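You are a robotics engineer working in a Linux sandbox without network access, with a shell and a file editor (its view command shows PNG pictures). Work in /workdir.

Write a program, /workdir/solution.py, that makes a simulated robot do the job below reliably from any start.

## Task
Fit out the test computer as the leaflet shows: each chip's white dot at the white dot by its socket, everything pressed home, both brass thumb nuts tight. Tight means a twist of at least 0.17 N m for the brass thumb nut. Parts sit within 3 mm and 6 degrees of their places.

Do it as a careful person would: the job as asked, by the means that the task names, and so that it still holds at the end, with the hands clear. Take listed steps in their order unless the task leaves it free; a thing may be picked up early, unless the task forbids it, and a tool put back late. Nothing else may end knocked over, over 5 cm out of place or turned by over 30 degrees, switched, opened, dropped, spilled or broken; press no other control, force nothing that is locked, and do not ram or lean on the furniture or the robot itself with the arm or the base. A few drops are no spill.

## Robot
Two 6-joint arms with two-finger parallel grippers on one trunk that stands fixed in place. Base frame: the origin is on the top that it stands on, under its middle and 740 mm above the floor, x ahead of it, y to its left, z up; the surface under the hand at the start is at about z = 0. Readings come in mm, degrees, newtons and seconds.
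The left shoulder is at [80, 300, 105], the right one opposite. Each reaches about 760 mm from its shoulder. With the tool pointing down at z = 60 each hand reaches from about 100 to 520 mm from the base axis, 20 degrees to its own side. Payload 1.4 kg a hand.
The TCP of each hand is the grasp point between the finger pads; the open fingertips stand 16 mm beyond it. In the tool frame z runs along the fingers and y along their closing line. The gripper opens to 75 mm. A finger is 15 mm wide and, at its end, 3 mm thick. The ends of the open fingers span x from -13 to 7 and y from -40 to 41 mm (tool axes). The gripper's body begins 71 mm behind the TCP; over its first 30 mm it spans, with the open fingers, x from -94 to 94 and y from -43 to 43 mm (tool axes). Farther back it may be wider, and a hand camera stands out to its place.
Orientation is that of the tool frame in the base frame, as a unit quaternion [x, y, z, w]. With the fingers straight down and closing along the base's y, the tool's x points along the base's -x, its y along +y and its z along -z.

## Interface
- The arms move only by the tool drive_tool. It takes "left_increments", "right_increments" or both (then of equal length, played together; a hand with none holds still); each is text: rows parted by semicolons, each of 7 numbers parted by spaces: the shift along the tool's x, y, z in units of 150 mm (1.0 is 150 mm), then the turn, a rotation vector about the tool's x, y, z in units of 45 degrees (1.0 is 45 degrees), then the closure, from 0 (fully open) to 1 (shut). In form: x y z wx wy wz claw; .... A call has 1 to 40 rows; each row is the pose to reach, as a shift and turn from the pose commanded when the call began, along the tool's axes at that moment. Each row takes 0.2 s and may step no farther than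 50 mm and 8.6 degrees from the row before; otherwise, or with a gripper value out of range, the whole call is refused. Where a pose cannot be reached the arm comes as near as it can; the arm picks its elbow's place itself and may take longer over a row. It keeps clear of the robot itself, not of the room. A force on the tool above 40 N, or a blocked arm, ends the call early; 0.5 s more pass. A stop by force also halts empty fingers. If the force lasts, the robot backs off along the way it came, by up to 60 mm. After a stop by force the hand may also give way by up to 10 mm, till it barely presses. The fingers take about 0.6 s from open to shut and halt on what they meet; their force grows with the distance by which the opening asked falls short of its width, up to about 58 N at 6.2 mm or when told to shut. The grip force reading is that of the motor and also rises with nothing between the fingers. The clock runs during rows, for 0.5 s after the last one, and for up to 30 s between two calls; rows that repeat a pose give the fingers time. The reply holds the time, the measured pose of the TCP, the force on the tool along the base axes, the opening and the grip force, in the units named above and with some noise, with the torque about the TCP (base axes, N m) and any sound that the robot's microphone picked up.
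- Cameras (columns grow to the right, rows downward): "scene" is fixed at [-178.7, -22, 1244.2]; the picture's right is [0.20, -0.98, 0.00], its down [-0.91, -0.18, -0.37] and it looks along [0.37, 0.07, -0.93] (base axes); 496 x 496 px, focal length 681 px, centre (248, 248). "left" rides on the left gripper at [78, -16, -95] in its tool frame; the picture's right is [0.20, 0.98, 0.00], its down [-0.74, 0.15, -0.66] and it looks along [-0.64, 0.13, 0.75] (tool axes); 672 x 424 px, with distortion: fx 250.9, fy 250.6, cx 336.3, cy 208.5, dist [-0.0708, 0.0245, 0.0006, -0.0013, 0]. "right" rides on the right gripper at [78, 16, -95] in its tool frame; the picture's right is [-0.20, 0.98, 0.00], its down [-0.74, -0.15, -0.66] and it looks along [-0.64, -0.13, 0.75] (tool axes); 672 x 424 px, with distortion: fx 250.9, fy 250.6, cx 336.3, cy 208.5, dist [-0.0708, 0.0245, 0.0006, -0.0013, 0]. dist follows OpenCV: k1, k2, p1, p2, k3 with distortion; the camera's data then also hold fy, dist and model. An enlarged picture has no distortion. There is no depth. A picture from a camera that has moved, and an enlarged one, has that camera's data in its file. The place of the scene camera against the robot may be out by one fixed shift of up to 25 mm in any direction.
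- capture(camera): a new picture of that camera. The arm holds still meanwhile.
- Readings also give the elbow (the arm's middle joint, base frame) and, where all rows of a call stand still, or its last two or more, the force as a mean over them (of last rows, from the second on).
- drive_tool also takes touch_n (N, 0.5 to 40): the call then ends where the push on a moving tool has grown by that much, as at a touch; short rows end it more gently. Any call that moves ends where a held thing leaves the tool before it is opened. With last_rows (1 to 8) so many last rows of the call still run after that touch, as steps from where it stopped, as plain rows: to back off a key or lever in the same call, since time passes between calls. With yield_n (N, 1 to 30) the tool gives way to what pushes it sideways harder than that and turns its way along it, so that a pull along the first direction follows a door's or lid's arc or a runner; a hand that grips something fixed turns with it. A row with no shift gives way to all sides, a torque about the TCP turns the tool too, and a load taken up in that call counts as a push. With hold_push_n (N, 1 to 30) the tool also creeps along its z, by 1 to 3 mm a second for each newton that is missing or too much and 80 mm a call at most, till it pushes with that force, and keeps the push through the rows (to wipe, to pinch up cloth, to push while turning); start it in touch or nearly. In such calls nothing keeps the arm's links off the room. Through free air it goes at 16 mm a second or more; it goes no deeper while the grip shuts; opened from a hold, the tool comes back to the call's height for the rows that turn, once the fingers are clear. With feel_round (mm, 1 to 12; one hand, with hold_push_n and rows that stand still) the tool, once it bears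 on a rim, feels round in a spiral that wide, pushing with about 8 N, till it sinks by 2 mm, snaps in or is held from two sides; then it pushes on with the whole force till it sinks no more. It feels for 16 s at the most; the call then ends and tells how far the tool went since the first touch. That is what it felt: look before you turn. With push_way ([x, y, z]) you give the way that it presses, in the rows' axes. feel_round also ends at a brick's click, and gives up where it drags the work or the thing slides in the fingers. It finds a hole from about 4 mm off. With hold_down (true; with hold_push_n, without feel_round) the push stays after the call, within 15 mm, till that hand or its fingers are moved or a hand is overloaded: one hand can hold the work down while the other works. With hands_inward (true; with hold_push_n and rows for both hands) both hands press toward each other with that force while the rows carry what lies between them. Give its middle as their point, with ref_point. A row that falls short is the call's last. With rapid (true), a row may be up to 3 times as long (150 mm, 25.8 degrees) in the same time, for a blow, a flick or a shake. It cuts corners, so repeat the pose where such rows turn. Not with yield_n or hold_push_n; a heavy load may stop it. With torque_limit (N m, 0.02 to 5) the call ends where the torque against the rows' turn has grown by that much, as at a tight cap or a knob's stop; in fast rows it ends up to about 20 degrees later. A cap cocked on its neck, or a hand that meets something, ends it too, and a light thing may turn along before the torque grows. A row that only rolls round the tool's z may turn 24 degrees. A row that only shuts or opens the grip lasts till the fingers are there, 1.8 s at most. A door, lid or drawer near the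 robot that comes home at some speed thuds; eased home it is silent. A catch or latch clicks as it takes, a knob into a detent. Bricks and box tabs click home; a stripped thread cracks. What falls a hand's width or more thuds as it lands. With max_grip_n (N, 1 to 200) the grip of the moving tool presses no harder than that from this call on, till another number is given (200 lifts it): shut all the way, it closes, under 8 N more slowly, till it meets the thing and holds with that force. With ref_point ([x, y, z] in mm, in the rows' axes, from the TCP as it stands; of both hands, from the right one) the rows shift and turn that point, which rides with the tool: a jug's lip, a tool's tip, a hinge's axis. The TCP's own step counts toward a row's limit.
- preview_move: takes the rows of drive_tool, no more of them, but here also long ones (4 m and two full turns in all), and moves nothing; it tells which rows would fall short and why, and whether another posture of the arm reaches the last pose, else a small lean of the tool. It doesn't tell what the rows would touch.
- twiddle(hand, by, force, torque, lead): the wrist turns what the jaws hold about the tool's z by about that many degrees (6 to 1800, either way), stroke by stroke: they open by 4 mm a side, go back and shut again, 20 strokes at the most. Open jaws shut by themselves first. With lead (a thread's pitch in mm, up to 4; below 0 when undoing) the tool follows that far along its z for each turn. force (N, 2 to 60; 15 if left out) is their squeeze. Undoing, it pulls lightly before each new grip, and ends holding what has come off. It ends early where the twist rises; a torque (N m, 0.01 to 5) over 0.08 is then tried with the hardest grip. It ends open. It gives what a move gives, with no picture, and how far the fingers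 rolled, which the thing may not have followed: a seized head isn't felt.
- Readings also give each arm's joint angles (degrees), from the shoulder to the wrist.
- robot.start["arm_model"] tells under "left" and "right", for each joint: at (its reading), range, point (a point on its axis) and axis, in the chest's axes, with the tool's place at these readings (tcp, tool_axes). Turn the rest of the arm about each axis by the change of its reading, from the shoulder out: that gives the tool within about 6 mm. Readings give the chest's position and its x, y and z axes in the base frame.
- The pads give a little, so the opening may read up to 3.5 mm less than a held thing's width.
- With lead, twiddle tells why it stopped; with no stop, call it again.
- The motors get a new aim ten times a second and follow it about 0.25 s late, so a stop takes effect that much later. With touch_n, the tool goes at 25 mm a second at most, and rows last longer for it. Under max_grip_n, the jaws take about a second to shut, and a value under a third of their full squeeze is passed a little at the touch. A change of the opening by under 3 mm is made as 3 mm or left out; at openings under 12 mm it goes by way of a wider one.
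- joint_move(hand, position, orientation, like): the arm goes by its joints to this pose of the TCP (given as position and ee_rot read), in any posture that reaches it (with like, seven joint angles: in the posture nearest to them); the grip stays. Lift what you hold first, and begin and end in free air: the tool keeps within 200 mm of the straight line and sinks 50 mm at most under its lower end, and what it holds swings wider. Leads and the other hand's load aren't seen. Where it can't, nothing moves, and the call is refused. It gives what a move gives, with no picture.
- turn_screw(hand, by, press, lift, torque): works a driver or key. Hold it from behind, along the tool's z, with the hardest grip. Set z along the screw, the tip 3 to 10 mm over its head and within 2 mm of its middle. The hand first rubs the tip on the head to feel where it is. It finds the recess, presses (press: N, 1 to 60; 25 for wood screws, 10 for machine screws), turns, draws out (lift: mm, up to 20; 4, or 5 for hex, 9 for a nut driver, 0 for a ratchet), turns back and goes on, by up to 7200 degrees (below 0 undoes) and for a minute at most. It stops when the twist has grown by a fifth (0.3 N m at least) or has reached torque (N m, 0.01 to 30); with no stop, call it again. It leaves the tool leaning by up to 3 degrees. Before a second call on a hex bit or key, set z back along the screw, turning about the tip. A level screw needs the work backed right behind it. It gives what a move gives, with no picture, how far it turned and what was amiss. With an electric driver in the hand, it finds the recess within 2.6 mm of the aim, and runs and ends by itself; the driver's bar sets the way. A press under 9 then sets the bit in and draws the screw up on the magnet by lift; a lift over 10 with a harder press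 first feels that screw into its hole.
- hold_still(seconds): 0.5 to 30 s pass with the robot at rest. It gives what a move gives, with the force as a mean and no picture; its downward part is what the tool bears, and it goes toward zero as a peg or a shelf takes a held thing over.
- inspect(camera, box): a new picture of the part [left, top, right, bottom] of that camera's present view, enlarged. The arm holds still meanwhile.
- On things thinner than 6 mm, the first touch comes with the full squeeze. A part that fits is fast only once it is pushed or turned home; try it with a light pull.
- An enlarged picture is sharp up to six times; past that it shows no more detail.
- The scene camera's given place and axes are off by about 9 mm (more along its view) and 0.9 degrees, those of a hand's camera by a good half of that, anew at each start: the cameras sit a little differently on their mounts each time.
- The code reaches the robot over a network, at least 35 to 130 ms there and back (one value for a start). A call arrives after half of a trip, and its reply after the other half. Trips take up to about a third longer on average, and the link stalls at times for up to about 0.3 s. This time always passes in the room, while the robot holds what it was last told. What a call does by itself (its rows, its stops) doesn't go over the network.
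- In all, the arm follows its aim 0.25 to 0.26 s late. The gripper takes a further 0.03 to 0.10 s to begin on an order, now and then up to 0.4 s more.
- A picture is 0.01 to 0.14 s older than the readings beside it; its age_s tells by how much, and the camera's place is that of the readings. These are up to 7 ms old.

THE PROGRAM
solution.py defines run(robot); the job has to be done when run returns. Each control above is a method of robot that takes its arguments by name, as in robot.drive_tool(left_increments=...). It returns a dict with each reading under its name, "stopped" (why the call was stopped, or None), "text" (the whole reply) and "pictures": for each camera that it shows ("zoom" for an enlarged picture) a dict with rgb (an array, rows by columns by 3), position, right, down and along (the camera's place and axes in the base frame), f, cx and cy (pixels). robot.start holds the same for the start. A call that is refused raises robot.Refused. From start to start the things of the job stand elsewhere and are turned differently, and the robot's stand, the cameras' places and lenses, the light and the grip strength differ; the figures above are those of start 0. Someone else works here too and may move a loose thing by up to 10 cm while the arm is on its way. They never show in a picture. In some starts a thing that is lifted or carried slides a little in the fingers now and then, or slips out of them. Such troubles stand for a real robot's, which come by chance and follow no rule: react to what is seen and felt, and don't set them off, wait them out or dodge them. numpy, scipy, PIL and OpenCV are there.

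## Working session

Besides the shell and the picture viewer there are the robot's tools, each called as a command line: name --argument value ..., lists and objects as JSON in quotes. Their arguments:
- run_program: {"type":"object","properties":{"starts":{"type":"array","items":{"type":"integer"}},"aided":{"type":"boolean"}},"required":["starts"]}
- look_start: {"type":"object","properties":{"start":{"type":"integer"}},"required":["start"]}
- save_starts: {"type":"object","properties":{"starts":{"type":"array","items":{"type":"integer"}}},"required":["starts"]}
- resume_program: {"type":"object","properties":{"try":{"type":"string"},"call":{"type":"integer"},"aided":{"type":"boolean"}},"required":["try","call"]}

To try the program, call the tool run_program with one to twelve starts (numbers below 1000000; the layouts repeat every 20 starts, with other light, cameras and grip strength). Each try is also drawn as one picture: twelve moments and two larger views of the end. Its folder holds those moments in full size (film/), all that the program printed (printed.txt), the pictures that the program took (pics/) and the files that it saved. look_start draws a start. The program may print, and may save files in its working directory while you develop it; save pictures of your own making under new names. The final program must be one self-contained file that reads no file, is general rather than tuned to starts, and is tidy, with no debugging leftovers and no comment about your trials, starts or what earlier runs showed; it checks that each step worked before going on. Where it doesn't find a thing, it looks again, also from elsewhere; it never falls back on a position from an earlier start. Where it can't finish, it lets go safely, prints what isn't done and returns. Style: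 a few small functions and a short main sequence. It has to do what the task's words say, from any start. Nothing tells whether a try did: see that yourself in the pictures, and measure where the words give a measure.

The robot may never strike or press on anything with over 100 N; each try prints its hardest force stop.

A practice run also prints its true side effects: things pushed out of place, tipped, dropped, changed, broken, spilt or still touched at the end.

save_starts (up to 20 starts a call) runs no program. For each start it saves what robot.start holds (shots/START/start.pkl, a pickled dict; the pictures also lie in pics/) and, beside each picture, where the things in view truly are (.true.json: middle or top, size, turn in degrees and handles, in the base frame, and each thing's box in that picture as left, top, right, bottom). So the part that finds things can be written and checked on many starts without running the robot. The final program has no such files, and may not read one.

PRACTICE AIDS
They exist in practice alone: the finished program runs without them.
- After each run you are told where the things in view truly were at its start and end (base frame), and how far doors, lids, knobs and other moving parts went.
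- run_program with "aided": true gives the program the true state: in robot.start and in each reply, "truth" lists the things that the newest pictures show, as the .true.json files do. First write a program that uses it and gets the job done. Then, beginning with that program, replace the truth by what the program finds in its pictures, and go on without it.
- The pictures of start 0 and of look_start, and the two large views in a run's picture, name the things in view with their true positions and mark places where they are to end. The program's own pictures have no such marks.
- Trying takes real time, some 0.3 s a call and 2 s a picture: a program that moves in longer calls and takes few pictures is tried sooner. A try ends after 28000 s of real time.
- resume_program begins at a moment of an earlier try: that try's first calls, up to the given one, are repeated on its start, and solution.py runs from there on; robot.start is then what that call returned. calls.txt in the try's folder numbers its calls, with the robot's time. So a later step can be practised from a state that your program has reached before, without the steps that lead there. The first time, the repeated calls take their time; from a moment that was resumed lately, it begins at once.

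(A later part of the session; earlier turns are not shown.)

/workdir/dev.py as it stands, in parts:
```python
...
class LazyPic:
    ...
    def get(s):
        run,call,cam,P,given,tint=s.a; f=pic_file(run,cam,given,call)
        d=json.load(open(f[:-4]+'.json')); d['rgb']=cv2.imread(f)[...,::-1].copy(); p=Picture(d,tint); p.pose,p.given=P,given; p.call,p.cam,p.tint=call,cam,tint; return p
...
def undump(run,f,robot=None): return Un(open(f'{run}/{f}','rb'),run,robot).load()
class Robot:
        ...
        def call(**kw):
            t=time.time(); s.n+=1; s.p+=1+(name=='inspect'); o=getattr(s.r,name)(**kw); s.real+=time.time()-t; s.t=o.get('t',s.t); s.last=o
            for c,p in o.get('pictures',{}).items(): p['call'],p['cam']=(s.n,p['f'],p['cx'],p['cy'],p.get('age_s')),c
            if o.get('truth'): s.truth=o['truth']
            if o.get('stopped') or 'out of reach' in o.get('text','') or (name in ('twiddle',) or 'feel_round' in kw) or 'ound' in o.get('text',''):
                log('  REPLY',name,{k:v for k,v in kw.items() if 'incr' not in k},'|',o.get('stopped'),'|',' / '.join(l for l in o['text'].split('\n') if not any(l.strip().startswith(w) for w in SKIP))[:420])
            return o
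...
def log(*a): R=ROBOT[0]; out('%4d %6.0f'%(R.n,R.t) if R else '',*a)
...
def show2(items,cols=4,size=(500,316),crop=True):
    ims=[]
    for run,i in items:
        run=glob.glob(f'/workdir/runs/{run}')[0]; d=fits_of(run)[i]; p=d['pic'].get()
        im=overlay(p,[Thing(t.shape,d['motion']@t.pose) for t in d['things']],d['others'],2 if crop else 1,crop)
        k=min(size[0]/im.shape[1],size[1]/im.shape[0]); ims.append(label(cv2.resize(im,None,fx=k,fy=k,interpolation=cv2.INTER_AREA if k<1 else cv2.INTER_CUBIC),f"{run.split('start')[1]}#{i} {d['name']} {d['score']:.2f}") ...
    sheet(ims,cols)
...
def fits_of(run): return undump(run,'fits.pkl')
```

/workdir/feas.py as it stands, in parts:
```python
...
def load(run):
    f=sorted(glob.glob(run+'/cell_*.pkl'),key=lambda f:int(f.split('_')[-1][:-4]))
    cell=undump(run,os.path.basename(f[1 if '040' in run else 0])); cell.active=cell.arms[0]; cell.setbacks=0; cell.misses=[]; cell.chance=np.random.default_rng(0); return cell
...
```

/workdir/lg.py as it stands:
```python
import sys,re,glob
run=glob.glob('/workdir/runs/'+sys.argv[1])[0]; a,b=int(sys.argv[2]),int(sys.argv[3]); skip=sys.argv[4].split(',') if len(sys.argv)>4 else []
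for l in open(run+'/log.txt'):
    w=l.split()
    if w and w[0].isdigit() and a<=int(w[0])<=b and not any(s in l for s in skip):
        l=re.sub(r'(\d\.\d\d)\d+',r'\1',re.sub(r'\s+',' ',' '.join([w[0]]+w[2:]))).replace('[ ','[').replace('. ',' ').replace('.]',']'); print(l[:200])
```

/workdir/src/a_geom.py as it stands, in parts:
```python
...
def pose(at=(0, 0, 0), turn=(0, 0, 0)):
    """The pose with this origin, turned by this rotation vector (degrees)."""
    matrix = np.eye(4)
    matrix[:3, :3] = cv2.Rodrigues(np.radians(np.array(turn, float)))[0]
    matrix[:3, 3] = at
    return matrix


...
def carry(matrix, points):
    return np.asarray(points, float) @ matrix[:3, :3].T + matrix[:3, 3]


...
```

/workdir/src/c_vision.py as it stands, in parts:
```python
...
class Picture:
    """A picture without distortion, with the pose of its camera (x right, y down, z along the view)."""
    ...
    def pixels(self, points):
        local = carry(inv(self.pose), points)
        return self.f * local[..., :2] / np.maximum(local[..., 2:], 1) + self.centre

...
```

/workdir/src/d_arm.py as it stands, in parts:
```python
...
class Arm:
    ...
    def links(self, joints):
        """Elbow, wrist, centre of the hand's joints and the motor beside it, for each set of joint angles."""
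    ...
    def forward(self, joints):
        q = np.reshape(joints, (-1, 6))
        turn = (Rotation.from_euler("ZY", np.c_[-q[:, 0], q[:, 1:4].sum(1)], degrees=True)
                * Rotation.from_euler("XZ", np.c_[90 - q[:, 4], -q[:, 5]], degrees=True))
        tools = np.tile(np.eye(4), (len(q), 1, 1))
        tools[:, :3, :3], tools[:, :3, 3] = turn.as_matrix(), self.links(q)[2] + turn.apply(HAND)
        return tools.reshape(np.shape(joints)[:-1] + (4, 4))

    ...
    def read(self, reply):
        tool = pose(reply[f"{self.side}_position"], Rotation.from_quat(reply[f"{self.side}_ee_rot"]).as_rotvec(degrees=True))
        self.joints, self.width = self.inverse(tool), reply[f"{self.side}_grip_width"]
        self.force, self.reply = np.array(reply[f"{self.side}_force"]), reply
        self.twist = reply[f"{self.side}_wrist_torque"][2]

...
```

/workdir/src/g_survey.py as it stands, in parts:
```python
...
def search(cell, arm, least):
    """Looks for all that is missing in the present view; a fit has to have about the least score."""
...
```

```bash
cd /workdir && cat > t59.py <<'E'
from dev import *
ims=[]
for s in (24,25,26,20):
    f=sorted(glob.glob(f'/workdir/runs/062_start{s}/film/*.png'))[0]
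    d=json.load(open(f'/workdir/shots/{s}/pics/000_scene.json')); d['rgb']=cv2.imread(f'/workdir/shots/{s}/pics/000_scene.png')[...,::-1].copy(); p=Picture(d)
    im=cv2.resize(p.rgb,None,fx=1.3,fy=1.3).copy()
    for z,c in ((0,(255,0,0)),(330,(0,0,255))):
        px=p.pixels(np.array([(x,450,z) for x in range(-200,600,20)]))*1.3
        for u in px: cv2.circle(im,tuple(int(v) for v in u),1,c,-1)
    ims.append(im)
cv2.imwrite('v/a.png',np.hstack(ims[:3])[...,::-1])
E
python t59.py; python - <<'E'
import pickle
s=pickle.load(open('/workdir/shots/25/start.pkl','rb')); print(s['arm_model']['left'])
E
```

```text
{'at': [0.4, 25.01, 0.0, 75.45, 81.0, 89.79, 0.43], 'range': [[-148.0, 173.0], [-88.0, 118.0], [0.0, 0.0], [2.0, 175.0], [-88.0, 88.0], [2.0, 178.0], [-118.0, 118.0]], 'point': [[60.0, 300.0, -40.9], [80.0, 299.8, 0.0], [80.0, 299.8, 0.0], [191.6, 299.1, 239.3], [443.4, 297.3, 253.8], [481.0, 297.1, 178.9], [440.6, 297.2, 144.6]], 'axis': [[0.0, 0.0, -1.0], [0.0069, 1.0, 0.0], [0.0, 0.0, 0.0], [0.0069, 1.0, 0.0], [0.0069, 1.0, 0.0], [0.9997, -0.0069, -0.0254], [0.0254, 0.0035, 0.9997]], 'slides': [False, False, False, False, False, False, False], 'tcp': [393.3, 296.8, 14.7], 'tool_axes': [[-0.9997, -0.0006, 0.0254], [-0.0007, 1.0, -0.0035], [-0.0254, -0.0035, -0.9997]]}
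```

View /workdir/v/a.png

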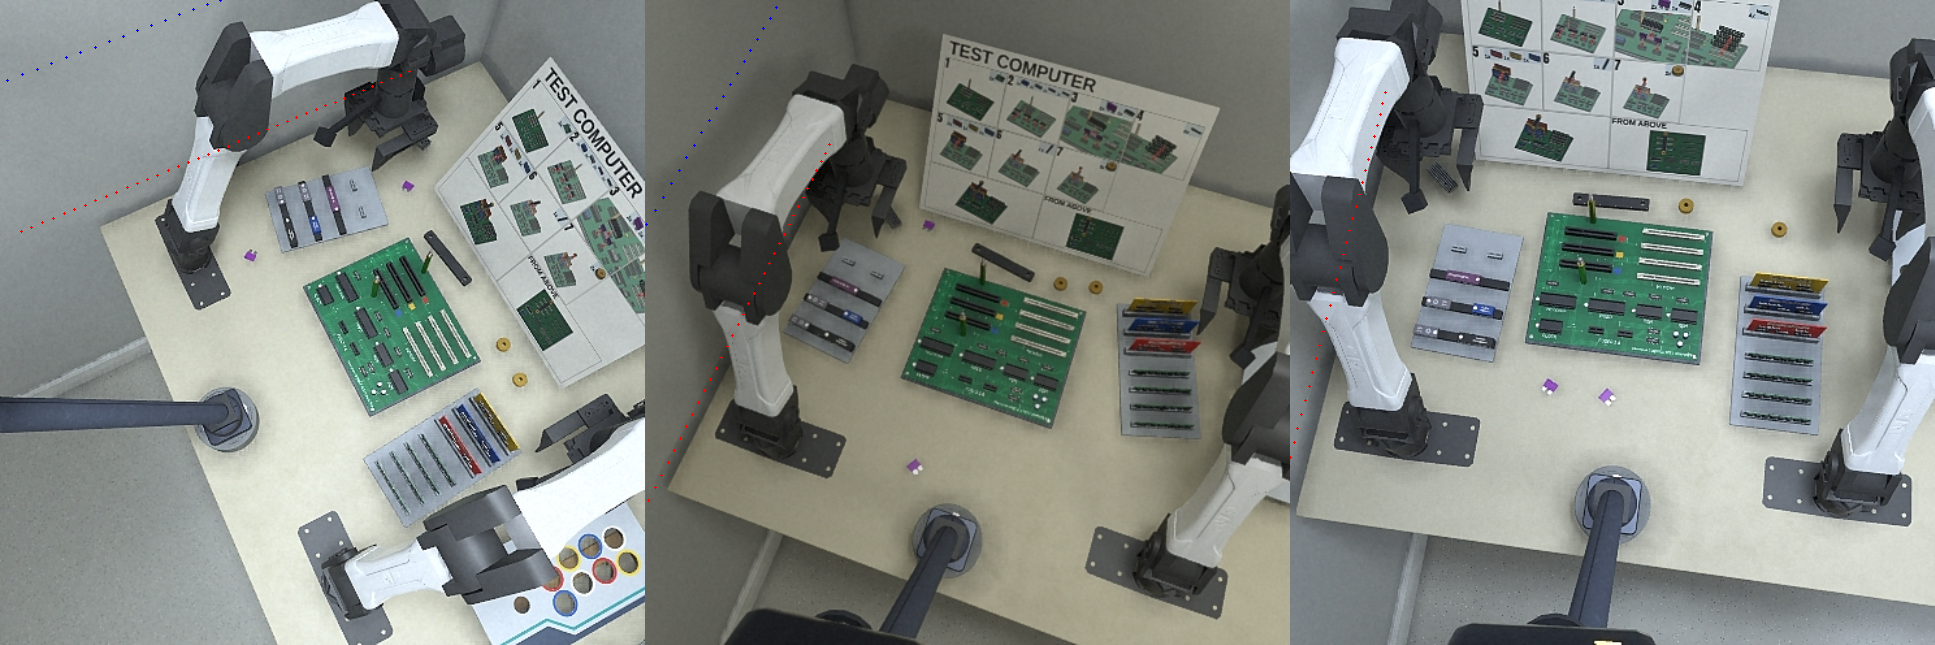

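```bash
cd /workdir && cat > t60.py <<'E'
from dev import *
for run in sorted(glob.glob('runs/06[02]_start2[04567]')+glob.glob('runs/056_start[09]')):
    D=undump(run,'drives.pkl'); cell=undump(run,'cell.pkl'); a=cell.arms[0]
    R=[(a.links(d['joints']+d['offsets'])[0,1].round(),d['n'],d['ok'],*(d['joints']+d['offsets'])[:2].round()) for d in D if d['side']=='left']
    print(run[5:],' '.join('%d@%d%s(%d,%d)'%(r[0],r[1],'' if r[2] else '!',r[3],r[4]) for r in sorted(R)[::-1][:6]))
E
python t60.py; python lg.py 062_start24 198 232 | cut -c1-170; grep -E "ROM" runs/062_start24/log.txt | head -12 | cut -c1-170
```

```text
056_start0 382@24(48,-30) 348@18(62,-16) 340@86(60,-15) 332@352(75,-12) 330@330(40,-15) 321@323(28,-14)
056_start9 353@18(53,-19) 349@26(86,-15) 333@24(14,-37) 331@22(57,-12) 330@86(40,-15) 312@103(13,-17)
060_start20 369@7(73,-21) 369@6(72,-21) 365@20(42,-26) 351@632(45,-20) 351@510(45,-20) 351@449(45,-20)
060_start24 352@22(55,-18) 346@197(80,-15) 341@93(60,-15) 340@89(60,-14) 340@18(87,-13) 339@299(60,-14)
060_start25 374@279(45,-28) 369@20!(34,-33) 368@7(68,-21) 368@6(68,-21) 361@288(45,-24) 357@281(45,-22)
060_start26 389@332!(57,-29) 388@335(57,-28) 388@334(57,-28) 388@333(57,-28) 361@18(52,-22) 359@26(86,-17)
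060_start27 369@26(27,-41) 350@15(54,-18) 350@14(54,-18) 319@261(21,-16) 319@245(21,-16) 318@3(31,-12)
062_start20 371@7(72,-21) 369@303(47,-25) 369@301(48,-25) 369@6(72,-21) 368@393(28,-38) 364@395(28,-37)
062_start24 394@123!(59,-29) 390@124!(50,-31) 348@508(80,-15) 347@22(43,-20) 347@7(69,-15) 346@6(69,-15)
062_start25 389@294(62,-27) 389@286(63,-27) 387@288(63,-26) 386@290(63,-26) 383@291(63,-25) 382@293(62,-25)
062_start26 380@127!(40,-33) 361@26(86,-18) 361@18(52,-22) 351@581(45,-20) 351@535(45,-20) 351@501(45,-20)
198 fit#166 sight BOARD 0.76 n=738 [-0.3 0.1 1 -0.2 -0.2 0 ] 0.2s
198 fit#167 see_seated ROM 0.82 n=239 [0 -0 -0.2 0.5 0.6 0 ] 0.1s
198 seen at seat 0.81 -0.07 [0.03 -0.01 -0.21 0.45 0.58 0.02]
198 CHECKPOINT
198 STEP 3 ROM
198 MOVE ROM left True grip 2.36 [246.38 322.45 11.51 0.03 0 -100.57] [28.79 -392.55] tilt -1.40e-14 [1 0 19.4]
201 fit#168 sight TRAY 0.93 n=268 [-0.5 -0.1 -1.3 0.6 0.2 -0 ] 0.1s
201 fit#169 see_part ROM 0.52 n=118 [0.1 -0 0 -0 0 0 ] 0.2s
203 fit#170 sight TRAY 0.69 n=713 [-0.1 -0.1 0.2 0.1 0.4 -0.2] 1.9s
203 fit#171 see_part ROM 0.43 n=138 [-0 -0.4 0 -0 -0 -0.1] 0.2s
206 fit#172 sight TRAY 0.68 n=690 [-0.4 -0.4 -0.2 0 0.1 -0.2] 1.2s
206 fit#173 see_part ROM 0.45 n=139 [-0.1 -0.1 0 -0 -0 -0.6] 0.2s
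207 gripped [0.86 0 0.03 -0 0.17 -0 ] 15.1
208 held [5 8 -0] tilt 1 est 1 w 15.1 F [-0.2 0.8 -1.4]
209 fit#174 stays TRAY 0.69 n=438 [0.6 -0.3 -0 -0 0 -0.2] 0.4s
210 held [3 10 -1] tilt 1 est 0 w 15.1 F [-2.3 3.9 -0.8]
211 fit#175 sight BOARD 0.81 n=480 [-0.1 1.6 1.5 0.2 -0 0.1] 0.1s
211 fit#176 see_held ROM 0.42 n=142 [1.3 0.7 -0.3 -0.1 -0.2 -0.9] 0.1s
211 fit#177 see_held ROM 0.46 n=138 [1.1 1.9 1.7 -1.4 0.3 0.4] 0.8s
211 miss [-0.68 -1.01 -11.65 0.26 0.05 1 ] in hand [1.31 0.74 -0.32 -0.09 -0.2 -0.9 ]
212 held [3 11 -1] tilt 1 est 0 w 15.1 F [-1.6 4.5 -0.8]
213 held [3 11 -1] tilt 0 est 0 w 15.1 F [0.2 0.3 -0.2]
214 held [3 11 -1] tilt 1 est 0 w 15.1 F [-0.1 0.5 0.6]
215 held [4 11 -1] tilt 1 est 0 w 15.1 F [0.9 0.6 0.9]
216 fit#178 sight BOARD 0.79 n=511 [-0.5 -0.7 0.2 0.1 -0.1 -0.1] 0.2s
216 fit#179 see_held ROM 0.43 n=136 [1.3 0.9 -0.3 -0.1 -0.2 -0.8] 0.1s
216 fit#180 see_held ROM 0.46 n=136 [1.1 1.9 1.7 -1.3 0.2 0.3] 0.5s
216 miss [-0.81 -1.04 -0.45 0.03 0.18 -0.18] in hand [1.3 0.85 -0.34 -0.11 -0.21 -0.77]
217 held [4 11 -0] tilt 1 est 0 w 15.1 F [0.5 0.3 0.4]
218 fit#181 sight BOARD 0.78 n=499 [-0 -0.1 0.1 0 -0.1 0.1] 0.1s
218 fit#182 see_held ROM 0.45 n=137 [1.2 0.6 -0.2 -0.1 -0.2 -0.7] 0.1s
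218 fit#183 see_held ROM 0.46 n=137 [0.9 1.9 2 -1 0.2 -0.1] 0.4s
218 miss [-0.06 0.33 0.87 -0.08 -0.13 -0.04] in hand [1.18 0.62 -0.22 -0.08 -0.19 -0.69]
219 held [3 11 -1] tilt 1 est 1 w 15.1 F [3.6 -6.2 4.5]
220 held [3 11 3] tilt 7 est 1 w 15.1 F [0.2 0 17.3]
221 held [3 10 0] tilt 7 est 1 w 15.1 F [0.8 -2 1.2]
231 fit#184 sight BOARD 0.75 n=436 [0.6 1 0.5 0.3 -0.1 -0 ] 0.1s
231 fit#185 see_seated ROM 0.53 n=125 [-0.1 -0.4 1.9 1.9 -0.1 0.1] 0.2s
231 seen at seat 0.52 2.47 [-0.09 -0.41 1.9 1.87 -0.08 0.05]
  91    186    fit#96 find_stock ROM 0.73 n=71 [-0.6 -2.8  0.   0.  -0.   0. ] 0.1s
  91    186    fit#97 find_stock ROM 0.99 n=116 [ 0.9  5.3  0.   0.  -0.   0.1] 0.1s
  91    186    fit#98 find_stock ROM 0.99 n=88 [-0.3 -1.8  0.   0.1 -0.   0.1] 0.1s
  91    186    fit#99 find_stock ROM 0.59 n=134 [ 1.4 -0.5  0.   0.   0.  -1.1] 0.1s
  91    186    fit#100 find_stock ROM 0.58 n=184 [ 2.4 12.2 -0.  -0.   0.   0.1] 0.2s
  91    186 score ROM 0.9898379207425222 88
  91    186 FOUND ROM stock [-34.13 -25.97  11.52   0.03   0.1    0.07]
  91    186 score ROM 0.7279268937442847 71
  91    186 FOUND ROM stock [-33.17 -71.11  11.51   0.02   0.02   0.  ]
 165    328 STEP 2 ROM
 165    328 MOVE ROM left True grip 1.1786502215892714 [ 288.91  311.75   11.52    0.1     0.05 -100.64] [ -13.45 -330.85] tilt -1.4033418597069752e-14 [ 1.   0.  19.4]
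 168    335    fit#149 see_part ROM 0.92 n=120 [ 0.1  0.1  0.   0.  -0.  -0.3] 0.0s
```

```bash
cd /workdir && python -c "
from dev import *
show2([('062_start24',96),('062_start24',169),('062_start24',171),('062_start20',330),('062_start22',0)][:3],3,(640,404),False)
import re
O={}
for run in glob.glob('runs/06[02]_*'):
    for l in open(run+'/log.txt'):
        m=re.search(r'fit#\d+ (see_part|find_stock) (\D+) ([\d.]+) n=',l)
        if m and m[1]=='see_part': O.setdefault(m[2],[]).append(float(m[3]))
for k,v in O.items(): print(k,len(v),np.sort(v)[:8],np.median(v))
"; python lg.py 062_start20 431 486 held | cut -c1-150 | head -40
```

```text
processor 57 [0.   0.   0.51 0.69 0.7  0.73 0.76 0.78] 0.86
video chip 51 [0.84 0.85 0.85 0.85 0.87 0.88 0.88 0.88] 0.92
ROM 102 [0.43 0.45 0.52 0.73 0.74 0.81 0.81 0.82] 0.9
clock chip 33 [0.72 0.74 0.75 0.75 0.78 0.78 0.79 0.82] 0.86
fuse 6 [0.81 0.86 0.9  0.9  0.93 0.98] 0.9
431 fit#293 sight BOARD 0.82 n=526 [0.6 0 -1.8 -0.2 0.3 0 ] 0.2s
431 fit#294 see_seated fuse 0.79 n=113 [0 -0.1 0.5 0.7 -0.7 0.2] 0.0s
431 seen at seat 0.78 0.50 [0.01 -0.13 0.48 0.75 -0.72 0.2 ]
431 CHECKPOINT
431 STEP 7 heat sink
431 MOVE heat sink left True grip 1.08 [472.45 230.22 0.13 0.37 -0.93 -108.22] [-190.73 -186.54] tilt -1.40e-14 [1 0 19]
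434 fit#295 sight heat sink 0.77 n=344 [-0.1 4.7 -1.4 0.8 0.3 0.1] 0.8s
436 fit#296 sight heat sink 0.78 n=454 [-0 -1.9 0.2 1 -0.3 0.3] 0.8s
440 fit#297 sight heat sink 0.84 n=494 [-0 0.3 0.3 0.1 0 -0.2] 0.9s
441 gripped [-0.06 0 2.9 -0 0.05 0 ] 18.6
444 fit#298 sight BOARD 0.84 n=452 [1 1.4 -0.3 -0.1 -0.1 0.1] 0.2s
444 miss [-0.16 3.58 -10.89 0.11 0.57 0.39] in hand [0.31 0.04 0.08 0.09 -0.27 -0.22]
448 fit#301 sight BOARD 0.77 n=470 [-1.1 -0.4 -0.2 0.3 0.1 -0.2] 0.3s
448 miss [-0.81 -0.59 -0.23 0.22 0.02 -0.49] in hand [-0.19 -0.04 -0.11 0.1 -0.25 -0.23]
453 fit#304 sight BOARD 0.81 n=463 [0 -0.2 0.1 -0.1 -0 -0.1] 0.4s
453 miss [-0.34 -1.21 -0.07 -0.22 0.06 0.12] in hand [0.41 0.13 -0.04 0.14 -0.31 -0.2 ]
457 fit#307 sight BOARD 0.78 n=490 [-0.2 0.2 0.1 -0.1 -0.1 -0 ] 0.3s
457 miss [0.12 0.45 -0.11 0.04 -0.16 -0.29] in hand [0.38 0.2 -0.02 0.06 -0.28 -0.22]
470 fit#310 sight BOARD 0.79 n=362 [-0 0.5 -0 0.1 0.3 0.1] 0.1s
470 fit#311 see_seated heat sink 0.74 n=428 [0.3 -0.2 3.9 0.6 1.6 0.1] 0.4s
470 seen at seat 0.73 4.17 [0.3 -0.15 3.9 0.58 1.58 0.08]
472 fit#312 sight BOARD 0.84 n=520 [-0.8 1.3 0.3 0.1 0.2 -0 ] 0.4s
472 fit#313 see_seated heat sink 0.84 n=486 [0.4 -2.2 1.4 0.6 0.6 0.1] 0.3s
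472 seen at seat 0.84 1.73 [0.38 -2.15 1.43 0.64 0.61 0.13]
474 fit#314 sight BOARD 0.79 n=528 [-0.7 0.9 -0.2 -0.2 0.2 0.1] 0.2s
474 fit#315 see_seated heat sink 0.85 n=488 [0.6 -2.2 1.5 0.6 0.5 0.1] 0.1s
474 seen at seat 0.84 1.76 [0.57 -2.22 1.47 0.62 0.53 0.15]
477 fit#316 sight BOARD 0.75 n=377 [0.8 1.8 -0.5 0 0.2 0.1] 0.1s
484 fit#317 sight BOARD 0.78 n=378 [-0.4 0.4 0.3 0 0 -0 ] 0.1s
484 fit#318 see_seated heat sink 0.70 n=427 [0.8 0.8 1.3 -0.8 1.6 -0 ] 0.4s
484 seen at seat 0.70 1.65 [0.8 0.81 1.28 -0.8 1.64 -0.03]
486 fit#319 sight BOARD 0.83 n=396 [0.2 0.9 0.4 0 0.1 0.1] 0.3s
486 fit#320 see_seated heat sink 0.88 n=492 [-0.8 -1.6 2.3 0.4 0.9 -0.2] 0.1s
486 seen at seat 0.88 2.51 [-0.8 -1.56 2.32 0.44 0.86 -0.22]
486 CHECKPOINT
486 STEP 8 memory module
486 MOVE memory module right True grip 1.95 [269.63 -244.04 7.5 1.7 -1.37 -79.68] [135.18 202.41] tilt -1.40e-14 [-1 -1.25 29 ]
```

View /workdir/v/a.png

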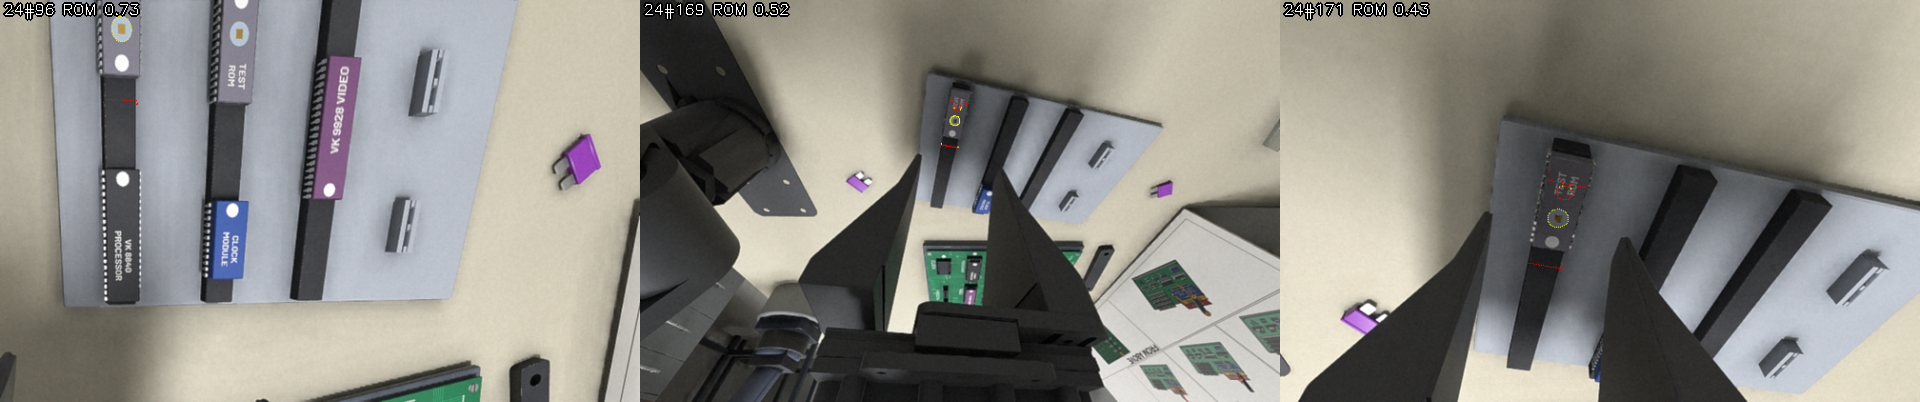

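```bash
cd /workdir && python lg.py 062_start25 296 330 wipe,BOARD | cut -c1-150 | awk '!/held \[/ || NR%3==0' ; echo; python lg.py 062_start25 410 430 wipe,BOARD | cut -c1-150 | awk '!/held \[/ || NR%3==0'; echo; python lg.py 062_start22 358 400 wipe,BOARD | cut -c1-150 | awk '!/held \[/ || NR%2==0'
```

```text
296 fit#197 see_held fuse 0.83 n=82 [-0.2 0.3 -0.3 -0.1 0 0.3] 0.0s
296 fit#198 see_held fuse 0.81 n=85 [-0.9 1.1 0.4 -0.1 0.2 0.1] 0.3s
297 held [-10 10 2] tilt 70 est 18 w 17.6 F [0.3 1.7 0.5]
300 held [-6 2 8] tilt 71 est 0 w 18.4 F [-0.4 0.4 0.4]
303 held [-5 3 7] tilt 68 est 2 w 18.4 F [-1.5 2.9 -0.6]
306 held [-5 4 5] tilt 52 est 4 w 18.4 F [-1.7 2.7 -1.6]
309 held [-8 10 3] tilt 0 est 3 w 18.8 F [-2.4 2.8 -1.7]
312 held [-10 9 3] tilt 2 est 1 w 17.6 F [2.1 -1.2 1.2]
313 fit#200 stand_up FUSE 0.65 n=138 [-0.6 -0.4 1.6 -0.2 0.2 -0.4] 0.3s
313 stood 18.73 [-0.22 -0.14 -1.6 0.58 -1.27 0.7 ] 0.64 [([308.0, 91.0, 72.0], [62.0, 82.0], -150.0, 2)]
314 held [-10 8 2] tilt 3 est 1 w 17.6 F [1.5 -0.7 0.7]
316 fit#202 see_held fuse 0.61 n=127 [-0.3 0.2 -0.5 0.3 0 0.2] 0.2s
316 fit#203 see_held fuse 0.75 n=135 [1.6 0.5 -2.1 0.2 -1 0.3] 0.5s
316 SLID 0.60 0.74
316 miss [1 5.62 -12.61 1.2 0.45 0.56] in hand [0 0 -0 -0 -0 -0]
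317 held [-8 7 3] tilt 1 est 0 w 17.6 F [-1.6 3.8 -0.4]
320 fit#205 see_held fuse 0.69 n=140 [0.2 0.1 0.3 -0.2 -0 -0.1] 0.1s
320 fit#206 see_held fuse 0.69 n=142 [0.1 0 0.3 -0.2 1.2 -0.2] 0.9s
320 miss [-1.21 -0.2 -1.26 0.4 0.15 0.06] in hand [0.25 0.05 0.25 -0.16 -0.01 -0.1 ]
321 held [-8 7 4] tilt 1 est 0 w 17.6 F [-0.5 0.4 0.4]
323 fit#208 see_held fuse 0.68 n=140 [0.3 0.3 0.3 -0.2 -0 -0.2] 0.1s
323 fit#209 see_held fuse 0.78 n=116 [-0.6 0.2 0.9 -0.1 1.9 -0.2] 0.6s
323 miss [0.76 0.87 0.15 0.02 -0.29 0.3 ] in hand [0.28 0.33 0.31 -0.19 -0.02 -0.16]
325 held [-9 6 3] tilt 0 est 0 w 17.6 F [-0.3 -0.2 1 ]
326 fit#211 see_held fuse 0.75 n=118 [0.3 0.2 0.4 -0.3 -0 -0.2] 0.0s
326 fit#212 see_held fuse 0.77 n=119 [-0.4 0.1 0.8 -0.2 1.7 -0.2] 0.3s
326 miss [0.17 -0.03 -0.06 0.25 -0.03 0.04] in hand [0.31 0.2 0.37 -0.29 -0.01 -0.23]
329 held [-9 7 3] tilt 1 est 0 w 17.6 F [0.4 0.9 5.7]
330 fit#214 see_held fuse 0.73 n=97 [0.4 0.2 0.4 -0.2 -0.1 -0.1] 0.2s
330 fit#215 see_held fuse 0.72 n=93 [0.5 0.2 0.6 -0 -2.2 0 ] 0.9s
330 pushed 20 5.53 -0.18 [-0.07 -0.33 5.53 -0.2 -0.15 0 ] [0.4 0.9 5.7]

412 held [-10 9 1] tilt 3 est 1 w 18.4 F [0.8 -2 -1.3]
415 held [-8 7 1] tilt 14 est 1 w 17.6 F [-1.9 0.2 -0.7]
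416 fit#272 stand_up FUSE 0.46 n=81 [-0.9 -0.6 1.1 0.2 -0.7 0.1] 0.3s
416 stood -30.81 [-0.81 -0.84 -0.82 -0.88 0.81 0.14] 0.45 [([316.0, 77.0, 73.0], [63.0, 83.0], 32.0, 14)]
417 held [-7 9 -0] tilt 13 est 1 w 17.6 F [-0.8 2 -1.1]
419 fit#274 see_held fuse 0.41 n=138 [-0.1 0.3 -0.2 -0.6 0 -0.1] 0.1s
419 fit#275 see_held fuse 0.78 n=144 [6.3 1 -2.7 -0.1 -13.2 1.2] 0.5s
419 SLID 0.41 0.77
419 miss [-2.32 4.93 -15.85 1.46 12.58 -0.32] in hand [0 0 0 -0 -0 0]
420 held [-7 7 3] tilt 1 est 1 w 17.6 F [-0.2 1.2 1 ]
423 held [-8 7 2] tilt 1 est 0 w 17.6 F [-0.8 -0.1 0.4]
424 fit#277 see_held fuse 0.71 n=129 [-0.4 0.2 -0.3 -0.1 0 0.4] 0.2s
424 fit#278 see_held fuse 0.69 n=127 [-0.5 0.2 0.2 0 -1.9 0.6] 1.1s
424 miss [0.01 0.24 -1.09 0.02 0.09 -0.26] in hand [-0.35 0.23 -0.3 -0.14 0.04 0.42]
427 held [-8 7 3] tilt 1 est 1 w 17.6 F [-0.2 0.4 5.5]
428 fit#280 see_held fuse 0.76 n=114 [0 0.3 -0 -0.3 -0.1 0.3] 0.0s
428 fit#281 see_held fuse 0.76 n=111 [0.1 0.3 0.2 -0.2 -1.5 0.5] 0.7s
428 pushed 20 5.21 0.28 [0.19 -0.35 5.18 -0.44 -0.95 0.26] [-0.2 0.4 5.5]

359 held [-16 1 8] tilt 78 est 4 w 18.6 F [3 0.4 -0.3]
361 held [-15 1 7] tilt 68 est 5 w 18.6 F [3.8 -0.6 -0.9]
363 held [-14 1 6] tilt 54 est 5 w 18.6 F [4.8 0.7 0.7]
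365 held [-12 1 6] tilt 39 est 6 w 18.6 F [5 -0.1 1.1]
367 held [-14 -0 5] tilt 44 est 1 w 17.9 F [-0.5 0.2 -1.2]
368 fit#248 stand_up FUSE 0.21 n=83 [-0 -2.1 -1.1 0.1 0.2 0.1] 0.8s
368 stood -11.35 [9.27 -0.82 -0.77 -0.17 1.36 -0.3 ] 0.20 [([323.0, 234.0, 77.0], [68.0, 86.0], 89.0, 44)]
370 held [-5 3 6] tilt 44 est 0 w 17.9 F [3 -0.8 1.1]
371 fit#250 see_held fuse 0.13 n=149 [-0 -0.3 -0 0 -0 0.1] 0.1s
371 fit#251 see_held fuse 0.45 n=118 [0.8 1.5 7.8 1.8 6.3 -0.8] 0.9s
371 SLID 0.12 0.45
371 miss [-2.04 -1.9 -16.91 -2.17 -6.17 0.64] in hand [0 0 0 0 -0 0]
373 held [-7 3 -2] tilt 38 est 0 w 17.9 F [-0.5 -0.1 0.3]
374 fit#253 see_held fuse 0.42 n=144 [0.2 0.5 0.2 0.5 0 0 ] 0.1s
374 fit#254 see_held fuse 0.55 n=129 [2 0.6 -0.5 0.9 -5.8 0.2] 0.4s
374 SLID 0.42 0.55
374 miss [-2.12 -0.47 1.06 -1.13 5.91 -0.21] in hand [0 0 0 -0 -0 -0]
376 held [-8 3 -1] tilt 44 est 0 w 17.9 F [-0.1 0.5 0.6]
378 held [-8 2 -2] tilt 44 est 1 w 17.9 F [0.4 0.3 0.8]
379 fit#256 see_held fuse 0.47 n=158 [-0.2 -0.2 -0.2 0.9 0 0.9] 0.1s
379 fit#257 see_held fuse 0.55 n=143 [-0.3 -0.2 0.1 0.9 -0.9 1 ] 0.7s
379 miss [-0.32 0.32 0.22 -0.77 0.22 -1.05] in hand [-0.18 -0.18 -0.16 0.89 0.01 0.91]
380 held [-8 3 -1] tilt 44 est 1 w 17.9 F [1.5 -0.6 7.9]
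382 held [-8 3 -1] tilt 44 est 0 w 17.9 F [-0.1 1.6 5.7]
384 held [-9 3 -1] tilt 44 est 1 w 17.9 F [-0.8 1.7 6.1]
385 fit#259 see_held fuse 0.50 n=127 [-0 -0.3 -0 0.4 -0 0.5] 0.2s
385 fit#260 see_held fuse 0.51 n=111 [1.3 -0.4 -1.4 -0.2 1 0.3] 0.6s
385 pushed 20 3.13 2.99 [-2.31 0.84 3.13 0.47 0.1 0.68] [-0.8 1.7 6.1]
386 held [-9 2 -1] tilt 45 est 1 w 17.9 F [-0.4 0.2 -0.9]
388 fit#262 see_held fuse 0.44 n=164 [0.1 -0.2 0.1 0.9 -0 0.5] 0.1s
388 fit#263 see_held fuse 0.46 n=160 [-1.6 -0.3 0.9 0.4 6.3 0.4] 0.5s
388 miss [1.25 -1.4 -7.85 -1.18 0.04 -0.48] in hand [0.08 -0.18 0.1 0.88 -0 0.5 ]
390 fit#265 see_held fuse 0.46 n=164 [-0.1 -0.1 -0 0.6 0 0.7] 0.1s
390 fit#266 see_held fuse 0.53 n=148 [-0.5 -0.1 0.6 1 -1.5 1.1] 0.4s
390 miss [0.45 -0.07 0.5 0.15 0.07 -0.22] in hand [-0.07 -0.06 -0.04 0.6 0.01 0.66]
392 held [-6 -1 3] tilt 45 est 1 w 17.9 F [0.6 -0.7 26.5]
394 fit#268 see_held fuse 0.51 n=131 [-0 -0.3 -0 0.6 -0 0.7] 0.3s
394 fit#269 see_held fuse 0.55 n=121 [-0.2 -0.4 0.4 0.4 -1.7 0.8] 1.0s
394 pushed 24 3.35 -0.00 [-2.46 0.32 3.34 -0.13 0.33 0.06] [1.1 -0.5 7.9]
396 held [-8 2 -2] tilt 44 est 0 w 17.9 F [-1.9 2.1 -2 ]
397 fit#271 see_held fuse 0.45 n=161 [-0 -0.2 -0 0.7 -0 0.2] 0.1s
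397 fit#272 see_held fuse 0.49 n=150 [-0 -0.2 0 0.7 -0.6 0.3] 0.3s
397 miss [1.03 -2.94 -8.84 -1.09 -0.04 -0.22] in hand [-0.04 -0.15 -0.05 0.69 -0.01 0.25]
398 held [-9 3 -1] tilt 44 est 1 w 17.9 F [-0.3 0.2 1.3]
399 fit#274 see_held fuse 0.50 n=161 [-0 -0.1 0.1 0.8 0 0.6] 0.4s
399 fit#275 see_held fuse 0.52 n=153 [-0.5 -0.1 0.8 0.9 -1.2 0.7] 0.9s
399 miss [0.03 -0.38 0.07 -0.11 -0.09 -0.56] in hand [-0 -0.07 0.06 0.8 0.02 0.62]
400 held [-9 3 -1] tilt 45 est 1 w 17.9 F [-0.6 0.7 6.6]
```

```bash
cd /workdir && python -c "
from dev import *
show2([('062_start25',200),('062_start25',211),('062_start25',214),('062_start25',272),('062_start25',277),('062_start25',280),('062_start22',248),('062_start22',257),('062_start28',215)],3,(600,380),True)
import re
for run in sorted(glob.glob('runs/06[012]_*')+glob.glob('runs/056_*')):
    o=[];L=open(run+'/log.txt').read().split('\n')
    for i,l in enumerate(L):
        if ' gripped ' in l: g=re.findall(r'-?\d+\.\d*',l.split('gripped')[1])[2]
        if ' wipe 9 ' in l: t0=re.findall(r'(\d+)\)\]',l)
        if ' stood ' in l and 'fit#' not in l: o.append('g%.1f %s>%s'%(float(g),t0[:1],re.findall(r'(\d+)\)\]',l)[:1]))
    if o: print(run[5:],' '.join(o).replace(\"['\",'').replace(\"']\",''),end=' | ')
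"
```

```text
056_start0 g-0.9 29>1 g-0.7 50>[] g-4.4 78>2 | 056_start10 g-0.5 42>0 g-2.2 79>2 | 056_start11 g-4.2 54>2 g-3.9 83>1 | 056_start19 g-0.9 37>0 | 056_start9 g-2.0 45>2 g0.4 51>2 | 060_start20 g-1.0 29>1 g-4.2 88>0 | 060_start21 g-0.3 41>2 g-0.7 40>0 | 060_start22 g-2.6 44>2 g-1.9 87>3 | 060_start23 g-3.4 68>1 g-0.7 41>9 | 060_start25 g-0.8 37>2 g-3.3 79>2 | 060_start26 g-3.2 49>1 g-1.3 63>1 | 060_start28 g-3.4 79>1 g-4.0 84>1 g-1.2 68>22 | 060_start31 g-3.2 54>2 g-2.4 58>1 | 061_start27 g-3.0 38>1 g-4.3 88>1 | 062_start20 g-1.0 28>1 g-0.2 49>1 | 062_start21 g-1.4 39>1 g0.7 41>1 | 062_start22 g-0.8 42>2 g-1.8 87>44 | 062_start23 g-3.0 67>2 g-0.5 41>1 | 062_start25 g0.2 70>2 g-1.2 77>14 g-1.1 68>1 | 062_start26 g-2.0 49>1 g-1.3 59>1 | 062_start28 g-2.0 79>[] | 
```

View /workdir/v/a.png

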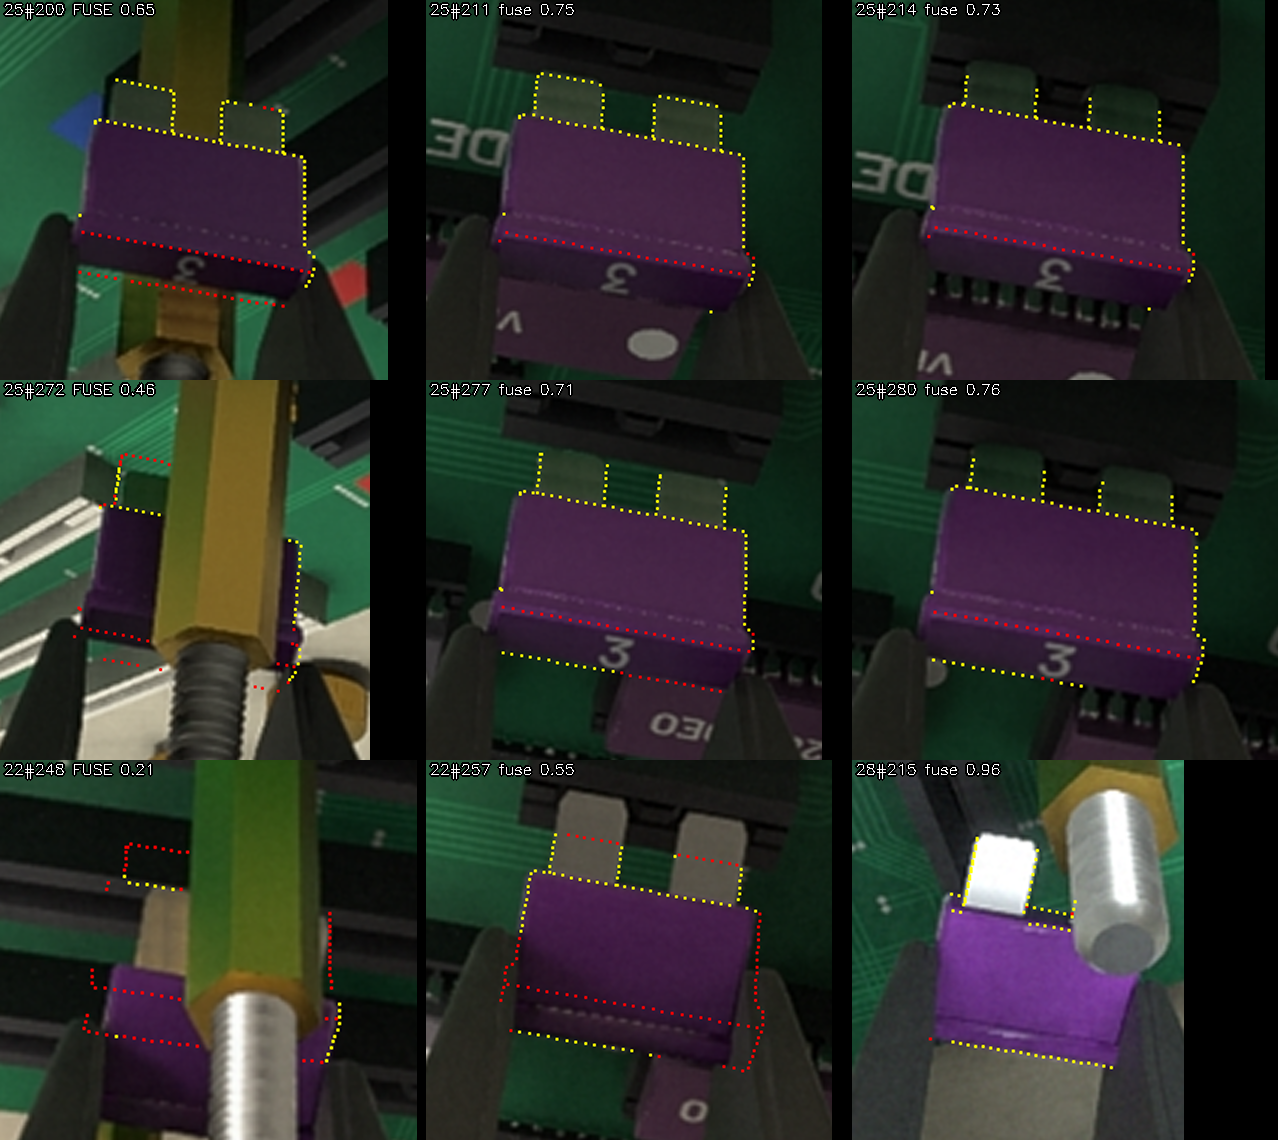

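```bash
cd /workdir && cat t56.py; sed -i "s/060_/062_/g" t56.py; python t56.py 2>&1 | tail -30 | cut -c1-220
```

```text
from dev import *
ALL=[]
for run in sorted(glob.glob('runs/060_*')):
    f=sorted(glob.glob(run+'/cell_*.pkl'),key=lambda f:int(f.split('_')[-1][:-4])); cell=undump(run,os.path.basename(f[0]))
    F=undump(run,'fits.pkl'); D=undump(run,'drives.pkl'); arms={a.side:a for a in cell.arms}; o=[]
    S=[(i,d) for i,d in enumerate(F) if d['by']=='see_seated' and d['name'] in('processor','video chip','ROM','clock chip','heat sink') and d['score']>.5]
    for (i,a),(j,b) in zip(S,S[1:]):
        ca,cb=a['pic'].call[0],b['pic'].call[0]
        if a['name']!=b['name'] or cb-ca>10: continue
        ds=[d for d in D if ca<d['n']<cb]; before=[d for d in D if d['n']<ca][-1]; arm=arms[before['side']]
        tool=a['pic'].a[3]@inv(arm.mount); drift=tool@inv(arm.forward(before['joints']+arm.offsets))
        T=drift@arm.forward(ds[-2]['joints']+arm.offsets); tips=carry(T,[(7,0,16),(-5,0,16)])[:,2].min()
        top=b['things'][0].pose[2,3]+{'clock chip':12.6,'heat sink':12.9}.get(a['name'],7.6)
        t=np.degrees(np.arcsin(T[2,0])); o.append('%s t%.0f %.1f'%(arm.side[0],t,tips-top)); ALL.append((t,tips-top))
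    print(run[5:],' | '.join(o))
A=np.array(ALL); print(A[:,1].mean(),A[:,1].std())
Traceback (most recent call last):
  File "/workdir/t56.py", line 12, in <module>
    T=drift@arm.forward(ds[-2]['joints']+arm.offsets); tips=carry(T,[(7,0,16),(-5,0,16)])[:,2].min()
                        ~~^^^^
IndexError: list index out of range
```

```bash
cd /workdir && cat > t56.py <<'E'
from dev import *
import re
ALL=[]
for run in sorted(glob.glob('runs/'+sys.argv[1])):
    f=sorted(glob.glob(run+'/cell_*.pkl'),key=lambda f:int(f.split('_')[-1][:-4])); cell=undump(run,os.path.basename(f[0]))
    F=undump(run,'fits.pkl'); D=undump(run,'drives.pkl'); arms={a.side:a for a in cell.arms}; o=[]
    for i,b in enumerate(F):
        if b['by']=='see_seated' and b['name'] in('processor','video chip','ROM','clock chip') and F[i-2]['by']=='see_held':
            cb=b['pic'].call[0]; ds=[d for d in D if d['n']<cb]; arm=arms[ds[-1]['side']]
            tool=b['pic'].a[3]@inv(arm.mount); drift=tool@inv(arm.forward(ds[-1]['joints']+arm.offsets))
            T=drift@arm.forward(ds[-2]['joints']+arm.offsets); tips=carry(T,[(7,0,16),(-5.4,0,16)])[:,2].min()
            top=b['things'][0].pose[2,3]+{'clock chip':12.6}.get(b['name'],7.6)
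            t=np.degrees(np.arcsin(T[2,0])); o.append('%s t%.0f %.1f'%(arm.side[0],t,tips-top)); ALL.append((t,tips-top))
    print(run[5:],' | '.join(o))
A=np.array(ALL); print(np.median(A[:,1]),A[:,1].std())
E
python t56.py '062_*' 2>&1 | tail -30 | cut -c1-220; python -c "
from dev import *
import re
L=[(r,i) for r in ('062_start25','062_start23','062_start21') for i,d in enumerate(fits_of('/workdir/runs/'+r)) if d['by']=='show_held']
print(L[:3],len(L))
a=[x for x in L if x[0]=='062_start25']; b=[x for x in L if x[0]=='062_start23']
show2([a[1],a[2],b[1],b[2]],2,(800,500),True)
"
```

```text
062_start20 l t-39 0.9 | l t-0 0.6 | l t0 0.5 | l t-12 0.9 | l t-1 0.7
062_start21 l t-2 -0.2 | l t0 0.2 | l t1 0.2 | l t0 0.5 | l t-1 0.8
062_start22 l t0 1.1 | l t-1 1.1 | l t-2 0.6 | l t-0 0.6 | l t0 1.6
062_start23 l t-0 0.3 | l t0 0.4 | l t0 0.0 | l t-11 -0.2 | l t-0 1.1
062_start24 l t21 1.3 | l t-0 0.3 | l t-0 0.7 | l t-0 1.8
062_start25 l t21 0.9 | l t0 -0.1 | l t0 -0.1 | l t-20 0.2 | l t0 0.5
062_start26 l t24 1.0 | l t0 0.3 | l t0 0.2 | l t-12 0.0 | l t1 0.6
062_start28 l t0 0.1 | l t-1 0.9 | l t0 0.8 | l t10 0.6 | l t-10 1.0
0.5927429826899484 0.4680934077862122
[('062_start25', 381), ('062_start25', 382), ('062_start25', 383)] 72
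```

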